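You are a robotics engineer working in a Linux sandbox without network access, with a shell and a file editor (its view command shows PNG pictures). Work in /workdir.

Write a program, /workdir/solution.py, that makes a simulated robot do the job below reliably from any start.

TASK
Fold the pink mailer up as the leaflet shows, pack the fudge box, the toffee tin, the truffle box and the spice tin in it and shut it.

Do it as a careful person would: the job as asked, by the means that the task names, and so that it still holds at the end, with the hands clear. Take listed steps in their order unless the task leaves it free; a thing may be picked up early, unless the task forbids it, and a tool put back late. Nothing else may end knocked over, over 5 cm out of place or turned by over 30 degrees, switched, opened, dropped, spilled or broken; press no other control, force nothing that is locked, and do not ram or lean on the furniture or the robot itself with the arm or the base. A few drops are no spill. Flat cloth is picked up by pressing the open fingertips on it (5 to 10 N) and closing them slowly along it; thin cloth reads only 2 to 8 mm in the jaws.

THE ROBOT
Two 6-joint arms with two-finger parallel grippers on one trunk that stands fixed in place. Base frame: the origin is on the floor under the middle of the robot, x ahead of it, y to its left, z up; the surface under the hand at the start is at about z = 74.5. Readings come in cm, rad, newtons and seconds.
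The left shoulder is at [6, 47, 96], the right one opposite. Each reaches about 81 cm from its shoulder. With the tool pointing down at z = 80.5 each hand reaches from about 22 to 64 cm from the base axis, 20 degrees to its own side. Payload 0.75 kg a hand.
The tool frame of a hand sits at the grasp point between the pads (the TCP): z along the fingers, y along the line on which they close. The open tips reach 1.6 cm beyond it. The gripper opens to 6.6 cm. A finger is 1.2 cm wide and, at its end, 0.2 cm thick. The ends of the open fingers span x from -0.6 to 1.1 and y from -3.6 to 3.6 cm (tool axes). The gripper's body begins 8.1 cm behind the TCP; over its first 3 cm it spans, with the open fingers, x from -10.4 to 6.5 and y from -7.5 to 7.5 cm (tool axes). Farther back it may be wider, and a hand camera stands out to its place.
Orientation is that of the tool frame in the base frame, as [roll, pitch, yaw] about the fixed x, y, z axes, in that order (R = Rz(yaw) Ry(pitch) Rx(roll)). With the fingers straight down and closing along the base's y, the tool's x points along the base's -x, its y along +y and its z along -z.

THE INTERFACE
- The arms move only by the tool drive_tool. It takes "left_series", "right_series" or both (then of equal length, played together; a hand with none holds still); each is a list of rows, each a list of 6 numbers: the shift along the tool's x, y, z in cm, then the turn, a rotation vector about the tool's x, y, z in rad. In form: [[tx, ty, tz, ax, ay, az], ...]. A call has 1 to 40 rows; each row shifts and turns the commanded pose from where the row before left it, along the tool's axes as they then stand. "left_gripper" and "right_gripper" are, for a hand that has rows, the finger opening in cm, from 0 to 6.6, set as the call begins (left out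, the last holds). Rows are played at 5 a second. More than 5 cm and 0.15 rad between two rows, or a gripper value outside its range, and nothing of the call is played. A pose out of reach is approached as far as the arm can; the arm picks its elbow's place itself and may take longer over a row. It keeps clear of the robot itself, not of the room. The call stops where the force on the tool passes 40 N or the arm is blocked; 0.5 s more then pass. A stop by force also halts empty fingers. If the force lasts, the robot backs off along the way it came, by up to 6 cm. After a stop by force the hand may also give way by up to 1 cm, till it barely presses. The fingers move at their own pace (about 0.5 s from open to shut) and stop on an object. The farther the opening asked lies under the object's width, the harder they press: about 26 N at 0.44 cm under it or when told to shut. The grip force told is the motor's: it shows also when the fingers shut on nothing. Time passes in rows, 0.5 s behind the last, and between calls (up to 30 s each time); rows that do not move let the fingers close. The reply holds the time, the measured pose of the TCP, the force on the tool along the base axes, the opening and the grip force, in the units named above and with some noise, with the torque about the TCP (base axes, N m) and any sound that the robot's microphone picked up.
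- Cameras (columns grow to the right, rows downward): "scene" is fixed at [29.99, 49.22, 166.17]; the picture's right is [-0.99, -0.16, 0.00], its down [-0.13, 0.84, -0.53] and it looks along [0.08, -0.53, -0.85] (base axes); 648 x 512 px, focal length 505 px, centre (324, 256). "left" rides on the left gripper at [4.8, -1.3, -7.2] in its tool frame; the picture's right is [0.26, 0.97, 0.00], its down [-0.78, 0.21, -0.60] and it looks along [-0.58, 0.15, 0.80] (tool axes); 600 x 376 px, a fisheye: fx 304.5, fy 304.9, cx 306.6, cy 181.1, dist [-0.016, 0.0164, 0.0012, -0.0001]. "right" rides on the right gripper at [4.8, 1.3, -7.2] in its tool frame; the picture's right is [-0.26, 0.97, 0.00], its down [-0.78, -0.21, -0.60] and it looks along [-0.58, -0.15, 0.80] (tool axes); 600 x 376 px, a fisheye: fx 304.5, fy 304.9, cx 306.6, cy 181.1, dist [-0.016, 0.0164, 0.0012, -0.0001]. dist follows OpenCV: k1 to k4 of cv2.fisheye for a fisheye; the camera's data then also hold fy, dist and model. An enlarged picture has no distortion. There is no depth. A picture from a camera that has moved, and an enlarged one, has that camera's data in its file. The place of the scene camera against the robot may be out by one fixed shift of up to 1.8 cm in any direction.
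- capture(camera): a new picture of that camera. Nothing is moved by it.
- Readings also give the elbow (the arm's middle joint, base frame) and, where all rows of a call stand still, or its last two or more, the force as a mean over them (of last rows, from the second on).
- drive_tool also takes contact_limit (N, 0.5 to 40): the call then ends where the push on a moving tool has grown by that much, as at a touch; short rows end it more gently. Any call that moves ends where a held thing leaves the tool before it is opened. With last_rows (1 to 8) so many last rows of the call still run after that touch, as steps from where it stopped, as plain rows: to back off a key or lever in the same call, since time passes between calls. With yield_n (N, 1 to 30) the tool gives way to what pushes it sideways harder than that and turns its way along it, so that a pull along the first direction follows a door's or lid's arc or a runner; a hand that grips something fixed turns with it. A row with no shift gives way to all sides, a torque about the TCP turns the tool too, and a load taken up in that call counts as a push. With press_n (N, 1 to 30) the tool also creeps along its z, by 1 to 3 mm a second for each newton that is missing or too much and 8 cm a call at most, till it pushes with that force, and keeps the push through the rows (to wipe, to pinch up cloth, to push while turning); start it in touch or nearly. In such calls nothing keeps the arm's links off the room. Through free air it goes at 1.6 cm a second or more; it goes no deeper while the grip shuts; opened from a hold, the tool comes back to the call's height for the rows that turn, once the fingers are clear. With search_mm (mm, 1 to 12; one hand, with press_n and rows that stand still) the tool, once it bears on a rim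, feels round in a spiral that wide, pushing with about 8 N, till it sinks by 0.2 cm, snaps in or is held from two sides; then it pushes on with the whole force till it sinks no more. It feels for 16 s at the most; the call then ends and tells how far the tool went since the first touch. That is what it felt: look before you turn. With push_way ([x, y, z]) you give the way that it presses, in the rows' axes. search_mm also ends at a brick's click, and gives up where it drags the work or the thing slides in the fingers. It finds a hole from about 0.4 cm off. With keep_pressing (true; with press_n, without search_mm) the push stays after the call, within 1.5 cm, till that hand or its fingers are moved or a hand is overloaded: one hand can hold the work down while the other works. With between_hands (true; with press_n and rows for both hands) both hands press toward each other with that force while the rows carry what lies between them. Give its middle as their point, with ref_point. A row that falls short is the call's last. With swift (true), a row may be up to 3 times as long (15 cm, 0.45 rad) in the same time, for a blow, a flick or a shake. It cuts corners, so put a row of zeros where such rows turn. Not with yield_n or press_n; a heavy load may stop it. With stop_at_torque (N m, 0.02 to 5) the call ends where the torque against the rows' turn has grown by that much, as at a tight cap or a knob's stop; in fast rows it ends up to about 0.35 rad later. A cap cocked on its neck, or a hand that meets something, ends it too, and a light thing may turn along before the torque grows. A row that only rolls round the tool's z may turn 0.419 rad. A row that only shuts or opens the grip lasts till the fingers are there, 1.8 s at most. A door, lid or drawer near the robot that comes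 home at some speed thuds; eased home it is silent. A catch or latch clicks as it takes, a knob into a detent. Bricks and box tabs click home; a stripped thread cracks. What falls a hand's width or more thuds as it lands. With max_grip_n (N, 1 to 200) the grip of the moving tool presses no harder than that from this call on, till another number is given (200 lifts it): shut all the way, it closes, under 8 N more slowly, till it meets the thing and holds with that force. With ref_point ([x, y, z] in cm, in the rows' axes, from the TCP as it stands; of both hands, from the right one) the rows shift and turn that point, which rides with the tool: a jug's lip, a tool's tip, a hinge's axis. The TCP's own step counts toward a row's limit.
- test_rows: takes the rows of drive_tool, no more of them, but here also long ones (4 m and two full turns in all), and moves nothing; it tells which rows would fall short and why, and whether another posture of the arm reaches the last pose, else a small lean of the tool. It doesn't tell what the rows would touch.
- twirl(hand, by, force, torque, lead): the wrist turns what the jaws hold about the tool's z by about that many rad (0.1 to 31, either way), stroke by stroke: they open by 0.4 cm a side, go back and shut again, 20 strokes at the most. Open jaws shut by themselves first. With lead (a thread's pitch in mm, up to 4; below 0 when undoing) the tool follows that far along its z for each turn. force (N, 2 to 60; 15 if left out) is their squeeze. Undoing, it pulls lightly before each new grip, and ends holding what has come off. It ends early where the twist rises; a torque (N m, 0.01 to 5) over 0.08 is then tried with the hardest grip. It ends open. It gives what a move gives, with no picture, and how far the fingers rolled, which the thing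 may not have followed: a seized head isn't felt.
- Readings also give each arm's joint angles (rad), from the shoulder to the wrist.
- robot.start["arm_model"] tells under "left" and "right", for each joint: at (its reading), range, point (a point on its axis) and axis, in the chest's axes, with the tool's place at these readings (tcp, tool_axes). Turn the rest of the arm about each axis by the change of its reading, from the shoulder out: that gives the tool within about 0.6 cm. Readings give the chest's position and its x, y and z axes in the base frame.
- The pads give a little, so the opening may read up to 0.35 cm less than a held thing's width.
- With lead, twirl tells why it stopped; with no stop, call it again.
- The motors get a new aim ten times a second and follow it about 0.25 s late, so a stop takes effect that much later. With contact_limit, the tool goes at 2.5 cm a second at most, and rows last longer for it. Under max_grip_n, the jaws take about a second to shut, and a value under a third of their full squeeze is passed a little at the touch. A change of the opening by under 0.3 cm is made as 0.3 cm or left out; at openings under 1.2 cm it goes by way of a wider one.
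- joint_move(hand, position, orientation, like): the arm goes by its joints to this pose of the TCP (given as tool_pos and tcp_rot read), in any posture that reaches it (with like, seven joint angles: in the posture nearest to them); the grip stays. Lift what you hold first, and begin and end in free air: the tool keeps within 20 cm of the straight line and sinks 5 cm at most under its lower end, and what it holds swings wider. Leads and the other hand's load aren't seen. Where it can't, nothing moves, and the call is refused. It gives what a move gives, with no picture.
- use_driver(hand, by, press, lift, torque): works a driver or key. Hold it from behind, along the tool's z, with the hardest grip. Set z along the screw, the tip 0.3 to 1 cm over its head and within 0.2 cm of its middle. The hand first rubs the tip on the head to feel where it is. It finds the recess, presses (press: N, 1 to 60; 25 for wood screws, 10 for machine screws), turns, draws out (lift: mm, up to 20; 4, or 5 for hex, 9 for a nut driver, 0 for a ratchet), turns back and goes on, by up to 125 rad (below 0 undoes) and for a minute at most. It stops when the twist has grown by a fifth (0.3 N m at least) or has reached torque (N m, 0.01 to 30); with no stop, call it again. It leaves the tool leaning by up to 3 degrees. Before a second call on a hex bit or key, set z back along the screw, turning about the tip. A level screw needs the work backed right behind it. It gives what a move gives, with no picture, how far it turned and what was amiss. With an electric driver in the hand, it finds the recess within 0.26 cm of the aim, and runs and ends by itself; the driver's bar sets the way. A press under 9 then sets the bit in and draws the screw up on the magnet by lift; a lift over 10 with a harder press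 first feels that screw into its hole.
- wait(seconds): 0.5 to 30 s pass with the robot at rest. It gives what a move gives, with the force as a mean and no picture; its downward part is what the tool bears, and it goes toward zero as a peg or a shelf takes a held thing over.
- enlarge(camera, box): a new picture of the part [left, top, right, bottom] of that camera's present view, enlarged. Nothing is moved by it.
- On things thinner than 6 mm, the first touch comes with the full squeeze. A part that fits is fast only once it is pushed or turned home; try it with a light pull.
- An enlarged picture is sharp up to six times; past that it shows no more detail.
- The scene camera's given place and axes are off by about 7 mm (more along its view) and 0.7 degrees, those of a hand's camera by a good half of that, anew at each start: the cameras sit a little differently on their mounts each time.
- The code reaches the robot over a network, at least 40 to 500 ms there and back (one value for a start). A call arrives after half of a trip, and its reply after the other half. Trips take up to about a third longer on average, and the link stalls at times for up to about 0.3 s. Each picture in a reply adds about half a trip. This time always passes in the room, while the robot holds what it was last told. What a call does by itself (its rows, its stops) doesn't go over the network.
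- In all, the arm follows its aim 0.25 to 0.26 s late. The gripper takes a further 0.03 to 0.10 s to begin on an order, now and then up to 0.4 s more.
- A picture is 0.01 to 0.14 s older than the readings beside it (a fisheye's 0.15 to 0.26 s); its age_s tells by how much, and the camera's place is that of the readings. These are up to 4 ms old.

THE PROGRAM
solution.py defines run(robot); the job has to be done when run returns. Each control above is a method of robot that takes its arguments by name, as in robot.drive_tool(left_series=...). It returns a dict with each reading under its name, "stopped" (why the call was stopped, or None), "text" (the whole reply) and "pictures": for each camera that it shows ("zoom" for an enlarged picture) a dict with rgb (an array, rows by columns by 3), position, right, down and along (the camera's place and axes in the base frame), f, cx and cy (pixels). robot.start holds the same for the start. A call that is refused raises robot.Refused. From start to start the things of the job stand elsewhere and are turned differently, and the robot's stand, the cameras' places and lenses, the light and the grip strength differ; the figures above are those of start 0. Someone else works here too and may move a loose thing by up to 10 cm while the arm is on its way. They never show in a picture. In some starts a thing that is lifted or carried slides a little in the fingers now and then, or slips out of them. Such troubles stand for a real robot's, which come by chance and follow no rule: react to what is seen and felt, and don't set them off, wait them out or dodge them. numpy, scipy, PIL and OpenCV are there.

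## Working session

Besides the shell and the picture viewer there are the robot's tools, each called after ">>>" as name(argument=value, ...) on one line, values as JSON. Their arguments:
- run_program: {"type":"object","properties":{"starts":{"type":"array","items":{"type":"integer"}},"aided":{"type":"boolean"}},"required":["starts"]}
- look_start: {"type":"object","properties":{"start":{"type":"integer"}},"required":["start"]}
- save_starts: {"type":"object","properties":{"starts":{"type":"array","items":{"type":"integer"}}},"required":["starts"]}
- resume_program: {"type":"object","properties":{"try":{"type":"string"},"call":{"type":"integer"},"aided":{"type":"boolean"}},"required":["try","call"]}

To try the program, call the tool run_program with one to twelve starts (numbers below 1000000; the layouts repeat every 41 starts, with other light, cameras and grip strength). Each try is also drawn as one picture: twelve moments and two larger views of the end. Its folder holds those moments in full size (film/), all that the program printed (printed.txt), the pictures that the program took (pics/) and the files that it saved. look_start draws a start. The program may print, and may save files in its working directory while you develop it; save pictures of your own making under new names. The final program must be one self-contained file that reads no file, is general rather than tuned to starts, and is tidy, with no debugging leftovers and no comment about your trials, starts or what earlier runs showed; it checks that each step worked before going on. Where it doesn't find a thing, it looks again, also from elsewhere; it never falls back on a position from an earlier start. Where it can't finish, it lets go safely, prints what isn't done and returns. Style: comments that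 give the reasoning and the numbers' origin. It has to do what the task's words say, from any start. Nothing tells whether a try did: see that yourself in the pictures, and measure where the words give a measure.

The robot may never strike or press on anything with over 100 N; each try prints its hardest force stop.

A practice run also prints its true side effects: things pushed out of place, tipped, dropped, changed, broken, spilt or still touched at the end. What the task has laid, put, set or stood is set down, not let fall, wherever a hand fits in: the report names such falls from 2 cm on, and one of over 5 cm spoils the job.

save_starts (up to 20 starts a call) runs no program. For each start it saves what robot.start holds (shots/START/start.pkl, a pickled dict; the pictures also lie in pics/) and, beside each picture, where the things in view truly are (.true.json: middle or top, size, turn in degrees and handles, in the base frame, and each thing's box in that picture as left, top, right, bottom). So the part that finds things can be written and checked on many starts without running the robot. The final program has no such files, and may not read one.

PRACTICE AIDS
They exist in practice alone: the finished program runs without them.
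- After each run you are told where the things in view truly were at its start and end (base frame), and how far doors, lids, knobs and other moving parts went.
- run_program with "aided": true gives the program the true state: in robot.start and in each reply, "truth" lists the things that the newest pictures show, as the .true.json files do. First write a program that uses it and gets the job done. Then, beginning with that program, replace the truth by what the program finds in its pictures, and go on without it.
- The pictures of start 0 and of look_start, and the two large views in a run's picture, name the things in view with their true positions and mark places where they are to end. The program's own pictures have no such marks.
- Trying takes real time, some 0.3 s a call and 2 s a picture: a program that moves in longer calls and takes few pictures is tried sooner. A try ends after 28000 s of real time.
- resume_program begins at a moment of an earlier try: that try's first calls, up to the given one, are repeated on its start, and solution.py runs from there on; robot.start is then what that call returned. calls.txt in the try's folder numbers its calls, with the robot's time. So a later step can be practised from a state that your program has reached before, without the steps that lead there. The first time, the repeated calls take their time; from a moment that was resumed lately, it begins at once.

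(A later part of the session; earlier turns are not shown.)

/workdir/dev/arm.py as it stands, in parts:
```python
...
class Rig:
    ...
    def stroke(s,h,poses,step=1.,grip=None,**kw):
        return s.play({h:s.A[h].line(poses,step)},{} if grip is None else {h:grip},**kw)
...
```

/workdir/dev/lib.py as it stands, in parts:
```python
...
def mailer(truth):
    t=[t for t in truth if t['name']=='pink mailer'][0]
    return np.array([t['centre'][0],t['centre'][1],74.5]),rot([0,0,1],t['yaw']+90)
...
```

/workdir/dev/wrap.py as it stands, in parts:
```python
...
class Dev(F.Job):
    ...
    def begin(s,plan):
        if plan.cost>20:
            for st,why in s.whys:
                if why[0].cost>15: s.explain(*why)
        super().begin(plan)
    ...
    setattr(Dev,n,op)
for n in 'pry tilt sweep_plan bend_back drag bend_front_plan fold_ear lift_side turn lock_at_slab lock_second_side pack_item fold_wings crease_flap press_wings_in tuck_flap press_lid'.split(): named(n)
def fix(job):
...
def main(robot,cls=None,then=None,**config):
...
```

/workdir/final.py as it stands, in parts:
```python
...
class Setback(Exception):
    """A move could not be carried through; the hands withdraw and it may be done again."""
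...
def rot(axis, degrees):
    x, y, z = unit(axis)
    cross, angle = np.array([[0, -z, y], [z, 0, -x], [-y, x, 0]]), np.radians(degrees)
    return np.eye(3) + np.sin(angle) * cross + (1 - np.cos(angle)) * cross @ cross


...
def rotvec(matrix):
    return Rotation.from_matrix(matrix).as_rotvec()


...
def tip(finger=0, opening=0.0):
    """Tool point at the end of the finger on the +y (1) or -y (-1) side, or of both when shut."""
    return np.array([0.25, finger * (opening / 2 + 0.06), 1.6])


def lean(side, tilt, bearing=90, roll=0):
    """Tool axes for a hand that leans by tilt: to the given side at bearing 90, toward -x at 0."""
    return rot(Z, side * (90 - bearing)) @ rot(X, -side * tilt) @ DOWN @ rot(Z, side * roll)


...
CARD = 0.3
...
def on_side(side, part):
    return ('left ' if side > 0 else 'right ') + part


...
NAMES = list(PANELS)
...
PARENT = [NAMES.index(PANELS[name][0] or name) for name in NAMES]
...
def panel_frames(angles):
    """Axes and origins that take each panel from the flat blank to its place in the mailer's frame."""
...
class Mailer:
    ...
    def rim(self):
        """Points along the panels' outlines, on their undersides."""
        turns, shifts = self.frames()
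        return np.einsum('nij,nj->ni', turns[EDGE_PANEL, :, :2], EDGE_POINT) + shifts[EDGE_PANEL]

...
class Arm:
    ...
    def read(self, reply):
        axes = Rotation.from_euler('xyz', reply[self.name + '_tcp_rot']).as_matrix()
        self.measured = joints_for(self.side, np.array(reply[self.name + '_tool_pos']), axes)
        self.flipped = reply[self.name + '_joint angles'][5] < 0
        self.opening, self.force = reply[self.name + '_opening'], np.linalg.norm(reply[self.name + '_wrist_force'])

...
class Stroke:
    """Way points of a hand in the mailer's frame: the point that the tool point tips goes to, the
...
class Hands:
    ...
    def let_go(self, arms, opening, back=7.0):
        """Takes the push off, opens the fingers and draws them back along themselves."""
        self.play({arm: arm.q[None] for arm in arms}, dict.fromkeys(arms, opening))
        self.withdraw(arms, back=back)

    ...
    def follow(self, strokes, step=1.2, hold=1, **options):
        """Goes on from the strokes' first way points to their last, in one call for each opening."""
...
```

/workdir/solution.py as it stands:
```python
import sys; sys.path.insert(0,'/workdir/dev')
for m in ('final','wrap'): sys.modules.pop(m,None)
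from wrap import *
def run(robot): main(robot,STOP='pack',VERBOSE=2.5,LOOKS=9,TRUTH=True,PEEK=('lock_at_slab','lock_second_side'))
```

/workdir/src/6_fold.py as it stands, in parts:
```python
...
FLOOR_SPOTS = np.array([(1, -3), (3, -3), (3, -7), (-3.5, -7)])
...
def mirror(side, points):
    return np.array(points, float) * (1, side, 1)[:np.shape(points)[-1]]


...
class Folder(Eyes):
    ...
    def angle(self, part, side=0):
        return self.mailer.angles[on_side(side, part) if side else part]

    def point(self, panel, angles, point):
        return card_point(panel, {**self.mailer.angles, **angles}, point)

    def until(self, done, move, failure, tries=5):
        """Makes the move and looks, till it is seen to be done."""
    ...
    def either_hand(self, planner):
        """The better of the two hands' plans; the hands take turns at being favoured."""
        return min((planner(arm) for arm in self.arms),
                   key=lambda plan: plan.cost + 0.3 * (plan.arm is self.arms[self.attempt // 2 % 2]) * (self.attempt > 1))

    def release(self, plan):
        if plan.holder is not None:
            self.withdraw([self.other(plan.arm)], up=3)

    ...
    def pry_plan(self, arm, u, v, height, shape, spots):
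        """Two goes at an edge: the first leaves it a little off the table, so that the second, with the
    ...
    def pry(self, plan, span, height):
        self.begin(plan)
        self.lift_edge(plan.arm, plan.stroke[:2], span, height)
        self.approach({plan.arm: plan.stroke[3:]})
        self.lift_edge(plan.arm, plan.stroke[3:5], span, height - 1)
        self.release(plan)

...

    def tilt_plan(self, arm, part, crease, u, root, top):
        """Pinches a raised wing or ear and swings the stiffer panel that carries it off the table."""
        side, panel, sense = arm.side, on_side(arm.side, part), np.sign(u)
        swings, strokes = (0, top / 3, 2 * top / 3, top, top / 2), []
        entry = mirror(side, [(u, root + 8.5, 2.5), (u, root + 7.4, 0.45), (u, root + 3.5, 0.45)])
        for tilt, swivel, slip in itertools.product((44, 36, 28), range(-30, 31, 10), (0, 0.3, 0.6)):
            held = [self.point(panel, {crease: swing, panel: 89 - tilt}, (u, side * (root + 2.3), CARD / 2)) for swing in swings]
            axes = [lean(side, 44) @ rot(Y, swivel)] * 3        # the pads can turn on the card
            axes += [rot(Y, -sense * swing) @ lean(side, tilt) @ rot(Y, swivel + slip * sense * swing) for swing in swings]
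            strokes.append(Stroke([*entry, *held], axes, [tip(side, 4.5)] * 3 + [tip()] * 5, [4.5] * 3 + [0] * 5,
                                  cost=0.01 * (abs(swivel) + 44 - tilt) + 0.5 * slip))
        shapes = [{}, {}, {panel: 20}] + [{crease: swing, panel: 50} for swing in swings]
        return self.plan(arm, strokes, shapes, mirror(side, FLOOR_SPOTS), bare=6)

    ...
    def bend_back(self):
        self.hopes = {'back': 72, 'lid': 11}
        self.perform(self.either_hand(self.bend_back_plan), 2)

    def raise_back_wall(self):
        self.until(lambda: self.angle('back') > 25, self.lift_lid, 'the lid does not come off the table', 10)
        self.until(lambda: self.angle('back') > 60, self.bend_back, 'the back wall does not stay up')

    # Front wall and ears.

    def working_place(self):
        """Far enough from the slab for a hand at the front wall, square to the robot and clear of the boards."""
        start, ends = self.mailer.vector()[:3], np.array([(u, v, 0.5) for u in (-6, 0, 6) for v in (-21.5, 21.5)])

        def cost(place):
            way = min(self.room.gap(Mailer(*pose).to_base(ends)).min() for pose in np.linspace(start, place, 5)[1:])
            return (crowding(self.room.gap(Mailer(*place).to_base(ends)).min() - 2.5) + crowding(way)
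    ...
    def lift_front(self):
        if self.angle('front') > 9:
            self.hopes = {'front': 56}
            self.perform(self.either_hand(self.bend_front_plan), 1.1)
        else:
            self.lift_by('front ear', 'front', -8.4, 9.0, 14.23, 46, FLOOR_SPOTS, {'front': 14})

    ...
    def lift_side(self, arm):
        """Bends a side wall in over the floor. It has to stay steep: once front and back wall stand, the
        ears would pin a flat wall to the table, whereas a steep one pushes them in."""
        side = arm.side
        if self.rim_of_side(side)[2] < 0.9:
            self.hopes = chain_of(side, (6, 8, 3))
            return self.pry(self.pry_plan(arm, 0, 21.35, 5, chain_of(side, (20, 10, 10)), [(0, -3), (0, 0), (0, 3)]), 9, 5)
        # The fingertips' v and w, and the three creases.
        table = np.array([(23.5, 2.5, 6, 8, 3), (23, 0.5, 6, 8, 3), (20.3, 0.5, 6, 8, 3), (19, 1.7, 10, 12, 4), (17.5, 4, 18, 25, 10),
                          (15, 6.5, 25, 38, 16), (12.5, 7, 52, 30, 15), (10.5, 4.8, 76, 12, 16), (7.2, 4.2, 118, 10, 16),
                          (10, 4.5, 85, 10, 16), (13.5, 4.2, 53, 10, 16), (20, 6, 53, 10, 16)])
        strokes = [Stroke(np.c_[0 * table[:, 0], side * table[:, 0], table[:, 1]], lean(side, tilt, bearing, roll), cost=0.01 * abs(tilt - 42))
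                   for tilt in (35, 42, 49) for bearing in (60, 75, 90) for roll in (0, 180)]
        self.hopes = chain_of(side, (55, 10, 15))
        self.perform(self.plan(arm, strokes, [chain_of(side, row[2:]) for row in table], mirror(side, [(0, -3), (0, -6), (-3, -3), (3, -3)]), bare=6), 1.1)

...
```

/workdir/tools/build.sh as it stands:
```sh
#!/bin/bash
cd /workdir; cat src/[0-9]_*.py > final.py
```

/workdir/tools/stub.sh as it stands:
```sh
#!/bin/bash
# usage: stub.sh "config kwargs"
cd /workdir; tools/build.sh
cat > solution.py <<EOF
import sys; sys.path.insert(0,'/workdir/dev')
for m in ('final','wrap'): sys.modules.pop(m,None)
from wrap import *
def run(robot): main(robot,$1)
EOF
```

View /workdir/runs/120_start5/film.png

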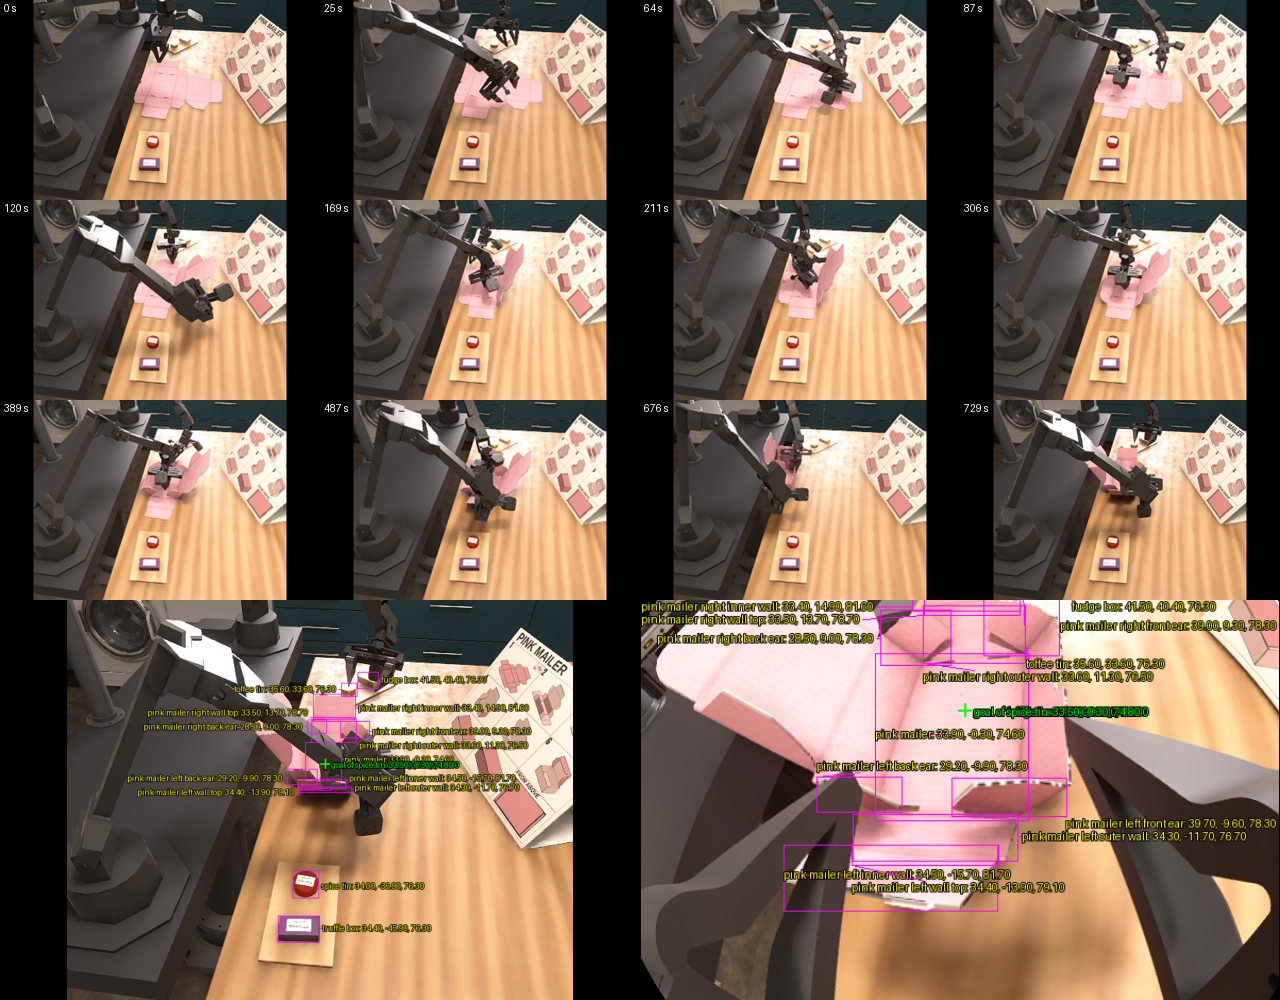

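```bash
cd /workdir && grep -l "click" runs/0[5-9]*/printed.txt | head -20; for r in $(grep -l "click" runs/0[5-9]*/printed.txt | head -3); do echo == $r; grep -m3 "WG" $r | cut -c1-220; done
```

```text
runs/077_start5/printed.txt
runs/089_start5/printed.txt
== runs/077_start5/printed.txt
6 391.4 [-2.39  8.8   6.05] [3. 3. 7.] [[23.6, 1.2, 74.7] yaw 180 tilt 0] FW=91.3 BW=88.7? LID=10.0? TF=-0.4? LOW=89.6 LWT=79.7 LIW=99.5 LBE=89.5? LFE=89.5? LWG=18.9 ROW=0.2 RWT=-0.2 RIW=0.2 RBE=-2.0 RFE=0.5
12 393.1 [-2.4   8.82  6.  ] [ 7.  7. 17.] [[23.5, 1.2, 74.7] yaw 180 tilt 0] FW=91.3 BW=88.7? LID=10.0? TF=-0.4? LOW=89.5 LWT=81.4 LIW=97.8 LBE=89.5? LFE=89.5? LWG=18.9 ROW=0.2 RWT=-0.2 RIW=0.2 RBE=-2.1 RFE=0.5
18 394.7 [-2.39  8.8   5.89] [ 5.  8. 22.] [[23.5, 1.2, 74.7] yaw 180 tilt 0] FW=91.3 BW=88.7? LID=10.0? TF=-0.4? LOW=89.5 LWT=92.1 LIW=87.9 LBE=89.5? LFE=89.5? LWG=18.9 ROW=0.2 RWT=-0.2 RIW=0.2 RBE=-2.0 RFE=0.5
== runs/089_start5/printed.txt
```

```bash
cd /workdir && for r in 069 070 072 073 076 084 089; do echo == $r; grep -h "FW=" runs/${r}_start5/printed.txt | sed -e 's/\[\[.*tilt [0-9]*\]//' -e 's/ TF=[^ ]*//' | cut -c1-170 | head -7; done 2>/dev/null | head -50
```

```text
== 069
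begin 297.4  FW=88 BW=74? LID=12? LOW=50 LWT=32 LIW=60 LBE=83 LFE=85 LWG=19 RBE=-6?
moved 301.9  FW=57 BW=74? LID=9 LOW=50 LWT=32 LIW=60 LBE=83 LFE=82 LWG=19 RBE=-6?
pinch 0.2 312.8 [-5.52 -3.91  1.69] [-12.  24.   5.]  FW=87 BW=74 LID=10 LOW=49 LWT=32? LIW=60? LBE=83? LFE=84 LWG=19? RBE=-6
turned 0.2 320.2 [-5.76 -4.9   1.61] [-15.  18.   3.]  FW=90 BW=70 LID=10? LOW=47 LWT=32? LIW=60? LBE=83 LFE=86 LWG=19? RBE=-6
backed 0.2 325.0 [-5.89 -4.98  1.44] [ 12. -13.  -3.]  FW=91 BW=87 LID=10 LOW=47? LWT=32? LIW=60? LBE=83? LFE=87 LWG=19? RBE=-5
pressed 0.2 327.8 [-5.91 -5.04  1.41] [ 17. -17.   3.]  FW=91 BW=90 LID=6 LOW=47? LWT=32? LIW=60? LBE=83? LFE=87 LWG=19?
2 6.61 333.3 [-0.26 10.73  3.91] [-13. -25.   9.]  FW=92 BW=90 LID=6? LOW=74 LWT=-12 LIW=75 LBE=88 LFE=89
== 070
free 323.8  FW=57 BW=71 LID=10 LOW=47? LWT=32? LIW=60 LBE=83? LFE=82 LWG=19? RBE=-6
90 0.26 [0.   0.82 0.57]; -90 0.26 [ 0.   -0.82 -0.57]; pressed 0.2 340.7 [-5.51 -5.74  2.52] [12. -8.  4.]  FW=92 BW=87 LID=10 LOW=47? LWT=32? LIW=60? LBE=83? LFE=88 LWG
3 6.44 346.6 [-0.51  8.97  6.08] [ -8. -16.  19.]  FW=91 BW=87? LID=10? LOW=91 LWT=83 LIW=32 LBE=92 LFE=92 LWG=14
4 5.16 348.6 [-0.67  8.76  6.  ] [ -8. -15.  17.]  FW=91 BW=87? LID=10 LOW=91 LWT=98 LIW=32 LBE=95 LFE=94 LWG=14
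5 4.21 350.4 [-0.8   8.62  6.02] [-11. -20.  28.]  FW=91 BW=87? LID=10 LOW=91 LWT=99 LIW=33 LBE=95 LFE=94 LWG=14
== 072
start 2.84 352.6 [-0.67  9.79  2.77] [-4. -6.  0.]  FW=91.6 BW=88.4? LID=8.9? LOW=90.4 LWT=49.9 LIW=99.6 LBE=89.9 LFE=89.9 LWG=14.2 ROW=0.9 RWT=-0.2 RIW=0.2? RBE=-0.3? RF
3 2.84 355.0 [-0.67  9.8   2.86] [ -8. -14.   3.]  FW=91.6 BW=88.4? LID=8.9? LOW=90.4 LWT=49.9 LIW=99.4 LBE=89.9 LFE=89.8 LWG=14.2 ROW=0.9 RWT=-0.2 RIW=0.2? RBE=-0.3? RFE
1.8 1.62 356.7 [-0.65  9.61  2.64] [ -8. -13.   6.]  FW=91.5 BW=88.4? LID=8.9? LOW=90.3 LWT=56.2 LIW=112.0 LBE=89.8 LFE=89.8 LWG=14.2 ROW=0.9 RWT=-0.2 RIW=0.2? RBE=-0.3? 
0 0.81 358.7 [-0.59  9.49  2.65] [11. 15. -7.]  FW=91.5 BW=88.4? LID=8.9? LOW=90.5 LWT=59.1 LIW=120.4 LBE=89.9 LFE=89.9 LWG=14.2 ROW=0.9 RWT=-0.2 RIW=0.2? RBE=-0.3? RFE=0
down 0.81 360.8 [-0.61  9.49  2.64] [-3. -8. 12.]  FW=91.5 BW=88.4? LID=8.9? LOW=90.5 LWT=59.3 LIW=120.2 LBE=89.9 LFE=89.9 LWG=14.2 ROW=0.9 RWT=-0.2 RIW=0.2? RBE=-0.3? RF
open 4.03 362.4 [-0.55 11.07  2.62] [-0.  1. -6.]  FW=91.6 BW=88.4? LID=8.9? LOW=88.1 LWT=49.9 LIW=105.1 LBE=89.3 LFE=89.4 LWG=14.2 ROW=0.8 RWT=-0.2 RIW=0.2? RBE=-0.3? RF
off 364.4  FW=92.2 BW=88.4? LID=8.9? LOW=51.8 LWT=32.4 LIW=69.8 LBE=84.0 LFE=88.2 LWG=14.2 ROW=0.8 RWT=-0.2 RIW=0.2? RBE=-0.3? RFE=0.5
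== 073
free 351.4  FW=92 BW=87? LID=10? LOW=68 LWT=64 LIW=46 LBE=95? LFE=89 LWG=14
4 6.61 356.6 [-0.37 10.23  3.83] [ -4. -18.  -7.]  FW=92 BW=87? LID=10? LOW=85 LWT=61 LIW=56 LBE=89 LFE=89 LWG=18
5 3.65 358.2 [-0.42  9.51  4.15] [ -7. -12.   4.]  FW=92 BW=87? LID=10? LOW=90 LWT=68 LIW=48 LBE=90 LFE=90 LWG=22
6 2.78 360.0 [-0.55  9.41  4.19] [-11. -17.   5.]  FW=92 BW=87? LID=10? LOW=90 LWT=68 LIW=58 LBE=90 LFE=90 LWG=21
7 1.88 363.3 [-0.6   9.43  3.72] [ -8. -14.   7.]  FW=91 BW=87? LID=10? LOW=90 LWT=70 LIW=87 LBE=90 LFE=90 LWG=20
8 1.16 366.3 [-0.64  9.24  3.25] [ -8. -10.  10.]  FW=92 BW=87? LID=10? LOW=90 LWT=71 LIW=104 LBE=90 LFE=90 LWG=19
8 1.04 368.5 [-0.64  9.26  3.21] [-4. -7. 11.]  FW=92 BW=87? LID=10? LOW=90 LWT=70 LIW=105 LBE=90 LFE=90 LWG=19
== 076
down 4.0 377.2 [-1.12  8.2   2.54] [ 2.  3. 17.]  FW=91.4 BW=89.7 LID=10.0? LOW=89.6 LWT=70.2 LIW=105.1 LBE=89.5? LFE=89.5? LWG=19.3 ROW=0.6 RWT=-0.2 RIW=0.2? RBE=-3.2 RF
shut 0.99 379.4 [-1.05  8.77  2.32] [-3. -7. -1.]  FW=89.1 BW=89.4 LID=10.0? LOW=90.4 LWT=68.7 LIW=109.8 LBE=89.5? LFE=89.5? LWG=19.0 ROW=0.4 RWT=-0.2 RIW=0.2? RBE=-3.2 R
pull 0.87 381.1 [-1.06  8.97  2.38] [ 6.  6. -4.]  FW=89.1 BW=88.7 LID=10.0? LOW=89.8 LWT=76.3 LIW=104.0 LBE=89.5? LFE=89.5? LWG=18.9 ROW=0.3 RWT=-0.2 RIW=0.2? RBE=-3.2 R
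push 0.87 383.0 [-1.05  9.13  2.31] [ 6.  9. 17.]  FW=89.1 BW=88.7 LID=10.0? LOW=89.8 LWT=76.2 LIW=104.0 LBE=89.5? LFE=89.5? LWG=18.9 ROW=0.3 RWT=-0.2 RIW=0.2? RBE=-3.2 R
off 3.97 386.3 [-5.27  9.48  8.99] [-2. -3. -6.]  FW=91.3 BW=88.7? LID=10.0? LOW=89.7 LWT=76.8 LIW=102.3 LBE=89.5? LFE=89.5? LWG=18.9 ROW=0.2 RWT=-0.2 RIW=0.2 RBE=-2.2 RF
free 3.97 388.5 [-5.36  9.36  9.22] [-3. -3. -6.]  FW=82.7 BW=88.7? LID=10.0? LOW=89.6 LWT=76.9 LIW=102.2 LBE=89.5? LFE=89.8 LWG=18.9 ROW=0.2 RWT=-0.2 RIW=0.2? RBE=-2.7 R
== 084
5 [  0  20  14  20  -3 -13] [ -0.52 -15.27   6.75] [-0. -2. -7.] FW=89.7 BW=88.0? LID=10.2? LOW=90.4 LWT=93.9 LIW=86.6 LBE=90.0 LFE=90.0 LWG=18.9? ROW=19.8 RWT=42.1 RIW=1
7 [-9 -7  6 11 15 -6] [ -0.22 -10.2    8.5 ] [-8. -9.  4.] FW=89.7? BW=88.0? LID=10.2? LOW=90.4 LWT=93.9 LIW=86.6 LBE=90.0 LFE=90.0 LWG=18.9? ROW=62.3 RWT=36.2 RIW=11.7 R
9 [ -6 -10   8  11  16 -16] [-0.32 -8.01  8.42] [-8. -8.  6.] FW=89.7? BW=88.0? LID=10.2? LOW=90.4 LWT=93.9 LIW=86.6 LBE=90.0 LFE=90.0 LWG=18.9? ROW=79.2 RWT=34.6 RIW=10.
10 [ -3 -13   7  18   6 -13] [-0.41 -6.6   7.65] [-10.  -7.   6.] FW=89.7? BW=88.0? LID=10.2? LOW=90.4 LWT=93.9 LIW=86.6 LBE=90.0? LFE=90.0 LWG=18.9? ROW=90.4 RWT=39.0 RI
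11 [ -7  13   9  25  11 -27] [-0.23 -6.04  6.28] [-2. -5. -2.] FW=89.7? BW=88.0? LID=10.2? LOW=90.4 LWT=93.9 LIW=86.6 LBE=90.0 LFE=90.0 LWG=18.9? ROW=90.4 RWT=71.5 RIW=13
12 [ -3 -14   2   7  -5  -2] [-0.01 -5.43  4.94] [ -8. -11.   5.] FW=89.7? BW=88.0? LID=10.2? LOW=90.4 LWT=93.9 LIW=86.6 LBE=90.0 LFE=90.0 LWG=18.9? ROW=90.4 RWT=98.9 RIW
13 [-14 -32   0   9  -2  16] [ 0.61 -5.35  4.55] [-10. -18.  13.] FW=89.7? BW=88.0? LID=10.2? LOW=90.4 LWT=93.9 LIW=86.5 LBE=90.0 LFE=90.0 LWG=18.9? ROW=90.3 RWT=99.3 RIW
== 089
```

```bash
cd /workdir && cp src/6_fold.py /tmp/6_fold_before_tilt.py
cp src/6_fold.py dev/6_fold_sweep.py
python3 - <<'E'
p='src/6_fold.py'; s=open(p).read()
a=s.index("    def tilt_plan("); b=s.index("    # Front wall and ears.")
s=s[:a]+'''    def tilt_plan(self, arm, part, u, root, course, spots):
        """Pinches a raised wing or ear at u and swings the stiffer panel that carries it off the table.

        course gives rows of the creases' angles, each with the share of its bend that the part then keeps.
        """
        side, panel, strokes = arm.side, on_side(arm.side, part), []
        index, course = NAMES.index(panel), [({}, 1), *course]
        entry = np.array([self.point(panel, {panel: self.angle(panel) - 15}, (u, side * (root + out), -0.8)) for out in (8.5, 7.4, 3.5)])
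        entry[:, 2] = np.maximum(entry[:, 2], (2.5, 0.45, 0.45))
        for bend in (45, 53, 61):
            shapes = [{**angles, panel: share * bend} for angles, share in course]
            frames = [panel_frames({**self.mailer.angles, **shape})[0] for shape in shapes]
            held = [self.point(panel, shape, (u, side * (root + 2.3), CARD / 2)) for shape in shapes]
            swings = [np.degrees(rotvec(frame[PARENT[index]] @ frames[0][PARENT[index]].T)[1]) for frame in frames]
            for swivel, slip in itertools.product(range(-40, 41, 10), (0, 0.3, 0.6)):       # the pads can turn on the card
                axes = [frames[0][PARENT[index]] @ lean(side, 44) @ rot(Y, swivel)] * 3
                axes += [frame[index] @ lean(side, 89) @ rot(Y, swivel - slip * swing) for frame, swing in zip(frames, swings)]
                strokes.append(Stroke([*entry, *held], axes, [tip(side, 4.5)] * 3 + [tip()] * len(held), [4.5] * 3 + [0] * len(held),
                                      cost=0.01 * (abs(swivel) + bend - 45 + slip * np.abs(swings).max())))
        return self.plan(arm, strokes, [{}] * 3 + shapes, mirror(side, spots), bare=6)

    def tilt(self, plan):
        self.begin(plan)
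        self.follow({plan.arm: plan.stroke[:4]}, 0.8, hold=2)
        if plan.arm.opening < 0.08:
            raise Setback('the card is not between the fingers')
        self.follow({plan.arm: plan.stroke[3:]})
        self.let_go([plan.arm], 3.5, back=6)
        self.release(plan)

    def lift_by(self, part, u, root, rim, course, pry_spots, tilt_spots, rests):
        """The next move toward getting a panel off the table by one of its two wings or ears, which reach
        from root to rim. rests are the angles at which its creases and, last, that part then stay."""
        def is_raised(arm):
            return self.point(on_side(arm.side, part), {}, (u, rim * arm.side, 0))[2] > 0.7

        def planner(arm):
            tilting = self.tilt_plan(arm, part, u, root, course, tilt_spots)
            if is_raised(arm):
                return tilting._replace(cost=tilting.cost - 0.1 * self.angle(part, arm.side))
            prying = self.pry_plan(arm, u, rim, 3.2, {on_side(arm.side, part): 40}, pry_spots)
            return prying._replace(cost=prying.cost + tilting.cost + 1)

        plan = self.either_hand(planner)
        if is_raised(plan.arm):
            self.hopes = {**rests[0], on_side(plan.arm.side, part): rests[1]}
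            self.tilt(plan)
        else:
            self.hopes = {on_side(plan.arm.side, part): 22}
            self.pry(plan, rim - root, 3.2)

    def lift_lid(self):
        """On the way the wing is straightened and the lid bent back a little, out of the side walls' way."""
        course = [({'back': max(back, self.angle('back')), 'lid': lid}, share) for back, lid, share in
                  ((20, 0, 1), (40, 0, 0.8), (62, 0, 0.4), (85, 0, 0), (108, 0, -0.45), (85, -20, -0.45), (55, -8, -0.15))]
        self.lift_by('wing', 17.8, 8.15, 13.05, course, [(17.6, v) for v in (3, 0, -3, -6)] + [(14, -3)],
                     [(3, -3), (-3.5, -7), (3, -12), (2, -17.5)], ({'back': 48, 'lid': -5}, -5))

    def raise_back_wall(self):
        self.until(lambda: self.angle('back') > 35 and max(self.angle('wing', 1), self.angle('wing', -1)) < 9,
                   self.lift_lid, 'the lid does not stay up', 10)

'''+s[b:]
s=s.replace('''            self.lift_by('front ear', 'front', -8.4, 9.0, 14.23, 46, FLOOR_SPOTS, {'front': 14})''','''            self.lift_by('front ear', -8.4, 9.0, 14.23, [({'front': front}, 1) for front in (15, 31, 46, 23)],
                         FLOOR_SPOTS, FLOOR_SPOTS, ({'front': 14}, 22))''')
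open(p,'w').write(s)
E
sed -i "s/'pry tilt sweep_plan bend_back drag/'pry tilt drag/" dev/wrap.py; cat tools/dry.py; tools/build.sh
```

```text
import sys,json,glob,pickle,time; from wrap import *
class Mock:
    Refused=ZeroDivisionError
    def __init__(s,k):
        s.start=pickle.load(open(f'/workdir/shots/{k}/start.pkl','rb')); T={}
        for f in glob.glob(f'/workdir/shots/{k}/pics/*.true.json'):
            d=json.load(open(f)); d=d if isinstance(d,list) else d.get('things',d)
            for t in d: T[t['name']]=t
        s.start['truth']=list(T.values()); s.mailer=true_mailer(s.start['truth'],Mailer(0,0,0)); s.clock=0
        s.pose={h:(np.array(s.start[h+'_tool_pos']),F.Rotation.from_euler('xyz',s.start[h+'_tcp_rot']).as_matrix()) for h in('left','right')}; s.g=dict(left=6.6,right=6.6); s.job=None
    def reply(s):
        r=dict(clock=round(s.clock,1),stopped=None,text='')
        for h,(p,R) in s.pose.items(): r[h+'_wrist_force']=[0,0,0]; r[h+'_joint angles']=np.insert(F.joints_for(1 if h=='left' else -1,p,R)*([-1,1,1,-1,1,-1] if h=='left' else 1),2,0); r[h+'_tool_pos']=p; r[h+'_tcp_rot']=F.Rotation.from_matrix(R).as_euler('xyz'); r[h+'_opening']=max(s.g[h],s.width[h])
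        return r
    width=dict(left=.25,right=.25)
    def drive_tool(s,**k):
        for h in s.pose:
            for row in k.get(h+'_series',[]):
                assert np.linalg.norm(row[:3])<5 and np.linalg.norm(row[3:])<.15
                p,R=s.pose[h]; s.pose[h]=(p+R@row[:3],R@F.matrix_of(row[3:])); n=len(k[h+'_series'])
            s.g[h]=k.get(h+'_gripper',s.g[h])
        s.clock+=n*.2+.8; return s.reply()
    def joint_move(s,**k): return s.reply()
class D(Dev):
    def check_load(s,arm,item): pass
for k in sys.argv[1:]:
    t=time.time(); print('==',k); main(Mock(int(k)),D,DRY=True,VERBOSE=2.5); print(f' cpu {time.time()-t:.0f}')
```

```bash
cd /workdir && nproc && sed -i 's/DRY=True,VERBOSE=2.5/DRY=True,VERBOSE=2.5,STOP=os.environ.get("STOP")/' tools/dry.py && (seq 0 19 | STOP=fold_ears xargs -P 4 -n 1 sh -c 'tools/py tools/dry.py $0 > /tmp/dry_$0.txt 2>&1'); for k in $(seq 0 19); do tr '\n' ' ' < /tmp/dry_$k.txt | cut -c1-330; echo; done
```

```text
2
== 0 pry 0 l0.9 l0.5 r0.8 r0.7: tilt 1 l0.9 r0.8 r0.7: drag 0: pry 0 l0.4 l0.2 r0.4 r0.2: tilt 1 l0.4 r0.4 r0.2: bend_front_plan 2 l0.6 r0.6: END 69 168.0  cpu 33 

== 1 pry 0 l2.3 l0.4 r1.6 r0.8: tilt 1 l2.0 l0.6 r1.6: drag 0: pry 0 l0.4 l0.2 r0.5 r0.3: tilt 1 l0.4 r0.5 r0.3: bend_front_plan 2 l0.6 r0.7: END 69 166.8  cpu 32 

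== 2 pry 0 l1.0 l0.7 r1.0 r0.6: tilt 1 l1.0 l0.5 r1.0: drag 0: pry 0 l0.4 l0.2 r0.9 r0.4: tilt 1 l0.4 r0.9 r0.5: bend_front_plan 2 l0.5 r1.2: END 69 174.8  cpu 32 

== 3 pry 0 l22.5 l0.5 r1.0 r0.6: tilt 1 l22.5 l0.5 r1.0: drag 0: pry 0 l0.4 l0.2 r0.4 r0.2: tilt 1 l0.4 r0.4 r0.2: bend_front_plan 2 l0.6 r0.6: END 69 164.0  cpu 33 

== 4 pry 0 l1.0 l0.5 r0.8 r0.5: tilt 1 l1.0 l0.7 r0.8: drag 0: pry 0 l0.4 l0.2 r0.5 r0.3: tilt 1 l0.4 r0.5 r0.3: bend_front_plan 2 l0.6 r0.7: END 69 164.6  cpu 36 

== 5 pry 0 l0.8 l0.5 r0.8 r0.7: tilt 1 l0.8 r0.8 r0.6: drag 0: pry 0 l0.4 l0.2 r0.5 r0.2: tilt 1 l0.4 r0.5 r0.3: bend_front_plan 2 l0.6 r0.7: END 69 161.6  cpu 31 

== 6 pry 0 l1.4 l0.5 r0.9 r0.7: tilt 1 l1.4 l0.7 r0.9: drag 0: pry 0 l0.4 l0.2 r0.5 r0.3: tilt 1 l0.4 r0.5 r0.3: bend_front_plan 2 l0.6 r0.7: END 69 163.4  cpu 33 

== 7 pry 0 l1.1 l0.7 r1.0 r0.7: tilt 1 l1.1 l0.5 r1.0: drag 0: pry 0 l0.5 l0.2 r0.4 r0.2: tilt 1 l0.5 l0.3 r0.4: bend_front_plan 2 l0.8 r0.6: END 70 171.8  cpu 30 

== 8 pry 0 l0.7 l0.6 r1.0 r0.6: tilt 1 l0.7 r0.9 r0.7: drag 0: pry 0 l0.4 l0.2 r0.5 r0.3: tilt 1 l0.4 r0.5 r0.3: bend_front_plan 2 l0.6 r0.7: END 69 164.0  cpu 36 

== 9 pry 0 l30.3 l24.9 r0.9 r1.5: tilt 1 l30.3 l25.0 r0.9: drag 0: pry 0 l0.4 l0.2 r0.5 r0.3: tilt 1 l0.4 r0.5 r0.3: bend_front_plan 2 l0.7 r0.8: END 69 166.4  cpu 34 

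== 10 pry 0 l0.9 l0.6 r1.0 r0.5: tilt 1 l0.9 r1.0 r0.5: drag 0: pry 0 l0.7 l0.2 r0.5 r0.3: tilt 1 l0.7 l0.3 r0.5: bend_front_plan 2 l1.0 r0.6: END 69 160.2  cpu 33 

== 11 pry 0 l0.9 l0.5 r1.1 r0.5: tilt 1 l0.9 r1.1 r0.5: drag 0: pry 0 l0.4 l0.2 r0.5 r0.3: tilt 1 l0.4 r0.5 r0.3: bend_front_plan 2 l0.6 r0.7: END 69 165.0  cpu 34 

== 12 pry 0 l1.0 l0.4 r1.0 r0.5: tilt 1 l1.0 l0.6 r1.0: drag 0: pry 0 l0.5 l0.3 r0.4 r0.2: tilt 1 l0.5 l0.3 r0.4: bend_front_plan 2 l0.7 r0.6: END 69 168.8  cpu 32 

== 13 pry 0 l0.8 l0.4 r1.0 r0.5: tilt 1 l0.8 r1.0 r0.6: drag 0: pry 0 l0.5 l0.3 r0.4 r0.2: tilt 1 l0.5 l0.3 r0.4: bend_front_plan 2 l0.7 r0.6: END 69 168.8  cpu 34 

== 14 pry 0 l1.1 l0.5 r1.0 r0.4: tilt 1 l1.1 l0.6 r1.0: drag 0: pry 0 l0.4 l0.2 r0.5 r0.3: tilt 1 l0.4 r0.5 r0.3: bend_front_plan 2 l0.6 r0.7: END 69 164.8  cpu 32 

== 15 pry 0 l1.0 l0.4 r1.1 r0.5: tilt 1 l1.0 r1.1 r0.5: drag 0: pry 0 l0.4 l0.2 r0.6 r0.3: tilt 1 l0.4 r0.6 r0.3: bend_front_plan 2 l0.6 r0.9: END 69 166.2  cpu 33 

== 16 pry 0 l0.8 l0.6 r1.3 r0.8: tilt 1 l0.8 r1.3 r0.6: drag 0: pry 0 l0.4 l0.2 r0.7 r0.3: tilt 1 l0.4 r0.7 r0.3: bend_front_plan 2 l0.5 r1.0: END 69 168.8  cpu 32 

== 17 pry 0 l1.0 l0.5 r0.8 r0.7: tilt 1 l1.0 l0.6 r0.8: drag 0: pry 0 l0.5 l0.3 r0.4 r0.2: tilt 1 l0.5 l0.3 r0.4: bend_front_plan 2 l0.7 r0.6: END 69 171.6  cpu 32 

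== 18 pry 0 l1.1 l0.4 r0.8 r0.4: tilt 1 l1.1 l0.7 r0.8: drag 0: pry 0 l0.4 l0.2 r0.5 r0.2: tilt 1 l0.4 r0.5 r0.3: bend_front_plan 2 l0.6 r0.7: END 69 163.0  cpu 31 

== 19 pry 0 l1.1 l0.5 r1.1 r0.4: tilt 1 l1.1 l0.5 r1.1: drag 0: pry 0 l0.5 l0.3 r0.4 r0.2: tilt 1 l0.5 l0.3 r0.4: bend_front_plan 2 l0.7 r0.6: END 69 168.8  cpu 30 
```

```bash
cd /workdir && tools/stub.sh "STOP='pack',VERBOSE=2.5,LOOKS=3,TRUTH=True,PEEK=('tilt',)"; cat solution.py | tail -1
```

```text
def run(robot): main(robot,STOP='pack',VERBOSE=2.5,LOOKS=3,TRUTH=True,PEEK=('tilt',))
```

>>> resume_program(try="runs/109_start5", call=28, aided=true)

```text
start 5: the program ran to its end; ended at 124 s after 39 calls; force stops 0; side effects: none; picture: runs/121_start5/film.png
truly, at the start (base frame, cm): pink mailer middle [33.4, -2.4, 74.6], turned -93.0 degrees; fudge box middle [41.5, 40.4, 76.3], turned 143.0 degrees; pink mailer inside top [33.8, -2.4, 74.8], turned -93.0 degrees; toffee tin middle [35.6, 33.6, 76.3], turned 132.0 degrees; truffle box middle [34.4, -45.9, 76.3], turned 6.0 degrees; spice tin middle [34.0, -36.9, 76.3], turned -5.0 degrees; pink mailer left outer wall middle [34.2, 9.8, 74.6], turned to -0.0 degrees (shut 90.0, open 0.0); pink mailer left wall top middle [34.4, 13.1, 74.6], turned to 0.0 degrees (shut 90.0, open 0.0); pink mailer left inner wall middle [34.6, 16.2, 74.6], turned to 0.0 degrees (shut 90.0, open 0.0); pink mailer left front ear middle [25.7, 9.6, 74.6], turned to -0.0 degrees (shut 90.0, open 0.0); pink mailer left back ear middle [42.5, 8.6, 74.6], turned to 0.0 degrees (shut 90.0, open 0.0); pink mailer right inner wall middle [32.3, -21.0, 74.6], turned to 0.0 degrees (shut 90.0, open 0.0); pink mailer right wall top middle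 [32.5, -17.8, 74.6], turned to 0.0 degrees (shut 90.0, open 0.0); pink mailer front wall middle [24.9, -1.9, 74.6], turned to 0.0 degrees (shut 90.0, open 0.0); pink mailer back wall middle [42.0, -2.9, 74.6], turned to -0.0 degrees (shut 90.0, open 0.0); pink mailer right outer wall middle [32.7, -14.6, 74.6], turned to -0.0 degrees (shut 90.0, open 0.0)
truly, at the end (base frame, cm): pink mailer middle [34.8, -1.7, 74.7], turned -90.0 degrees; fudge box middle [41.5, 40.4, 76.3], turned 143.0 degrees; pink mailer inside top [35.2, -1.7, 74.8], turned -90.0 degrees; toffee tin middle [35.6, 33.6, 76.3], turned 132.0 degrees; truffle box middle [34.4, -45.9, 76.3], turned 6.0 degrees; spice tin middle [34.0, -36.9, 76.3], turned -5.0 degrees; pink mailer left lid wing middle [49.6, 8.6, 81.5], turned to -2.6 degrees (shut 90.0, open 0.0); pink mailer right wall top middle [34.8, -17.2, 74.7], turned to -0.1 degrees (shut 90.0, open 0.0); pink mailer right inner wall middle [34.8, -20.4, 74.7], turned to 0.1 degrees (shut 90.0, open 0.0); pink mailer right outer wall middle [34.8, -14.0, 74.7], turned to -0.0 degrees (shut 90.0, open 0.0); pink mailer right front ear middle [26.4, -13.2, 74.7], turned to 1.1 degrees (shut 90.0, open 0.0); pink mailer left back ear middle [42.7, 9.7, 76.3], turned to 0.0 degrees (shut 90.0, open 0.0); pink mailer right back ear middle [42.6, -13.2, 76.4], turned to 1.3 degrees (shut 90.0, open 0.0); pink mailer lid middle [49.4, -1.8, 81.5], turned to 0.3 degrees (shut 90.0, open 0.0); pink mailer left outer wall middle [34.8, 10.5, 74.7], turned to 0.0 degrees (shut 90.0, open 0.0); pink mailer left wall top middle [34.8, 13.7, 74.7], turned to -0.1 degrees (shut 90.0, open 0.0)
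truly, parts that move: pink mailer left outer wall turns from 90 (shut) to 0 (open) degrees: -0 at the start, -0 to 0.1 on the way, 0 at the end; pink mailer left wall top turns from 90 (shut) to 0 (open) degrees: 0 at the start, -0.1 to 0 on the way, -0.1 at the end; pink mailer left inner wall turns from 90 (shut) to 0 (open) degrees: 0 at the start, 0 to 0.2 on the way, 0.1 at the end; pink mailer left front ear turns from 90 (shut) to 0 (open) degrees: -0 at the start, -0 to 0.1 on the way, 0.1 at the end; pink mailer left back ear turns from 90 (shut) to 0 (open) degrees: 0 at the start, 0 to 0 on the way, 0 at the end; pink mailer right inner wall turns from 90 (shut) to 0 (open) degrees: 0 at the start, 0 to 0.4 on the way, 0.1 at the end; pink mailer right wall top turns from 90 (shut) to 0 (open) degrees: 0 at the start, -0.3 to 0 on the way, -0.1 at the end; pink mailer front wall turns from 90 (shut) to 0 (open) degrees: 0 at the start, 0 to 0 on the way, 0 at the end
resumed 28 0.013 raise_back_wall [33.7,-2.5,-4] 
pry 0 l0.8 l0.5 r0.8 r0.7:  48 t78 [33.5,-2.4,-3] LW=19 | 0.57  
     50 follow r[  1.9 -17.6   0.5]g0.0 [33.5,-2.3,-3] 
     51 push r[  1.9 -17.6   0.5]g0.0 [33.5,-2.3,-3] 
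     52 follow l[17.8 10.1  1.9]g4.5 [33.5,-2.3,-3] 
     53 follow l[17.9  9.9  1.9]g0.2 [33.6,-2.3,-4] LW=44
     54 follow l[13.4 10.6  9.2]g0.2 [32.6,-2.4,-1 TILT3] LW=-10 RO=3 RF=3
     55 let_go l[13.1 10.6  9. ]g3.5 [32.6,-2.4,-1] back=39 LW=-3
tilt 1 l0.8 r0.8 r0.6:  60 t108 [32.6,-2.4,-1] back=39 LW=-3 | 0.42  
drag 0:  67 t124 [34.8,-1.7,0]  | 0.59
```

```bash
cd /workdir && python3 - <<'E'
p='src/6_fold.py'; s=open(p).read()
s=s.replace("((20, 0, 1), (40, 0, 0.8), (62, 0, 0.4), (85, 0, 0), (108, 0, -0.45), (85, -20, -0.45), (55, -8, -0.15))","((20, 0, 1), (40, 0, 0.8), (62, 0, 0.4), (85, 0, 0), (105, 0, -0.3), (128, -5, -0.5), (90, -22, -0.5), (62, -8, -0.15))")
s=s.replace("(7.2, 4.2, 118, 10, 16)","(6.4, 3.7, 128, 10, 16)")
open(p,'w').write(s)
E
tools/build.sh; (for k in 1 3 6 9 12 16; do echo $k; done | STOP=settle xargs -P 2 -n 1 sh -c 'tools/py tools/dry.py $0 2>&1 | tr "\n" " " | cut -c1-250; echo')
cat > solution.py <<'E'
import sys; sys.path.insert(0,'/workdir/dev')
for m in ('final','wrap'): sys.modules.pop(m,None)
from wrap import *
class D(Dev):
    def tilt(self, plan):
        self.begin(plan)
        self.follow({plan.arm: plan.stroke[:4]}, 0.8, hold=2)
        for i in (3,6,8,9,10): self.follow({plan.arm: plan.stroke[i:{3:7,6:9}.get(i,i+2)]})
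        self.let_go([plan.arm], 3.5, back=6)
        self.release(plan)
def run(robot): main(robot,D,STOP='pack',VERBOSE=2.5,LOOKS=1,TRUTH=True,PEEK=('tilt',),CAM='scene')
E
```

```text
== 3 pry 0 l22.2 l0.5 r1.3 r0.6: tilt 1 l22.2 l0.5 r1.3: END 31 70.6  cpu 6 

== 1 pry 0 l2.5 l0.4 r22047.5 r0.8:     ? left card 3.2@5/19 fixed 2.1@1/39 joint 0.5@10/2 other 21.4@2/0 hold [  2.  -17.5   0.3] [1.7] tilt 1 l2.5 r22047.4 r0.7: END 30 67.2  cpu 6 

== 9 pry 0 l30.2 l24.9 r1.3 r1.5: tilt 1 l30.2 l25.0 r1.3: END 31 69.4  cpu 5 

== 6 pry 0 l1.4 l0.5 r1.3 r0.7: tilt 1 l1.4 r1.3 r0.9: END 30 65.4  cpu 5 

== 12 pry 0 l1.4 l0.4 r1.3 r0.5: tilt 1 l1.4 l0.6 r1.3: END 31 70.6  cpu 6 

== 16 pry 0 l1.2 l0.6 r1.6 r0.8: tilt 1 l1.2 r1.6 r0.6: END 31 71.4  cpu 6 
```

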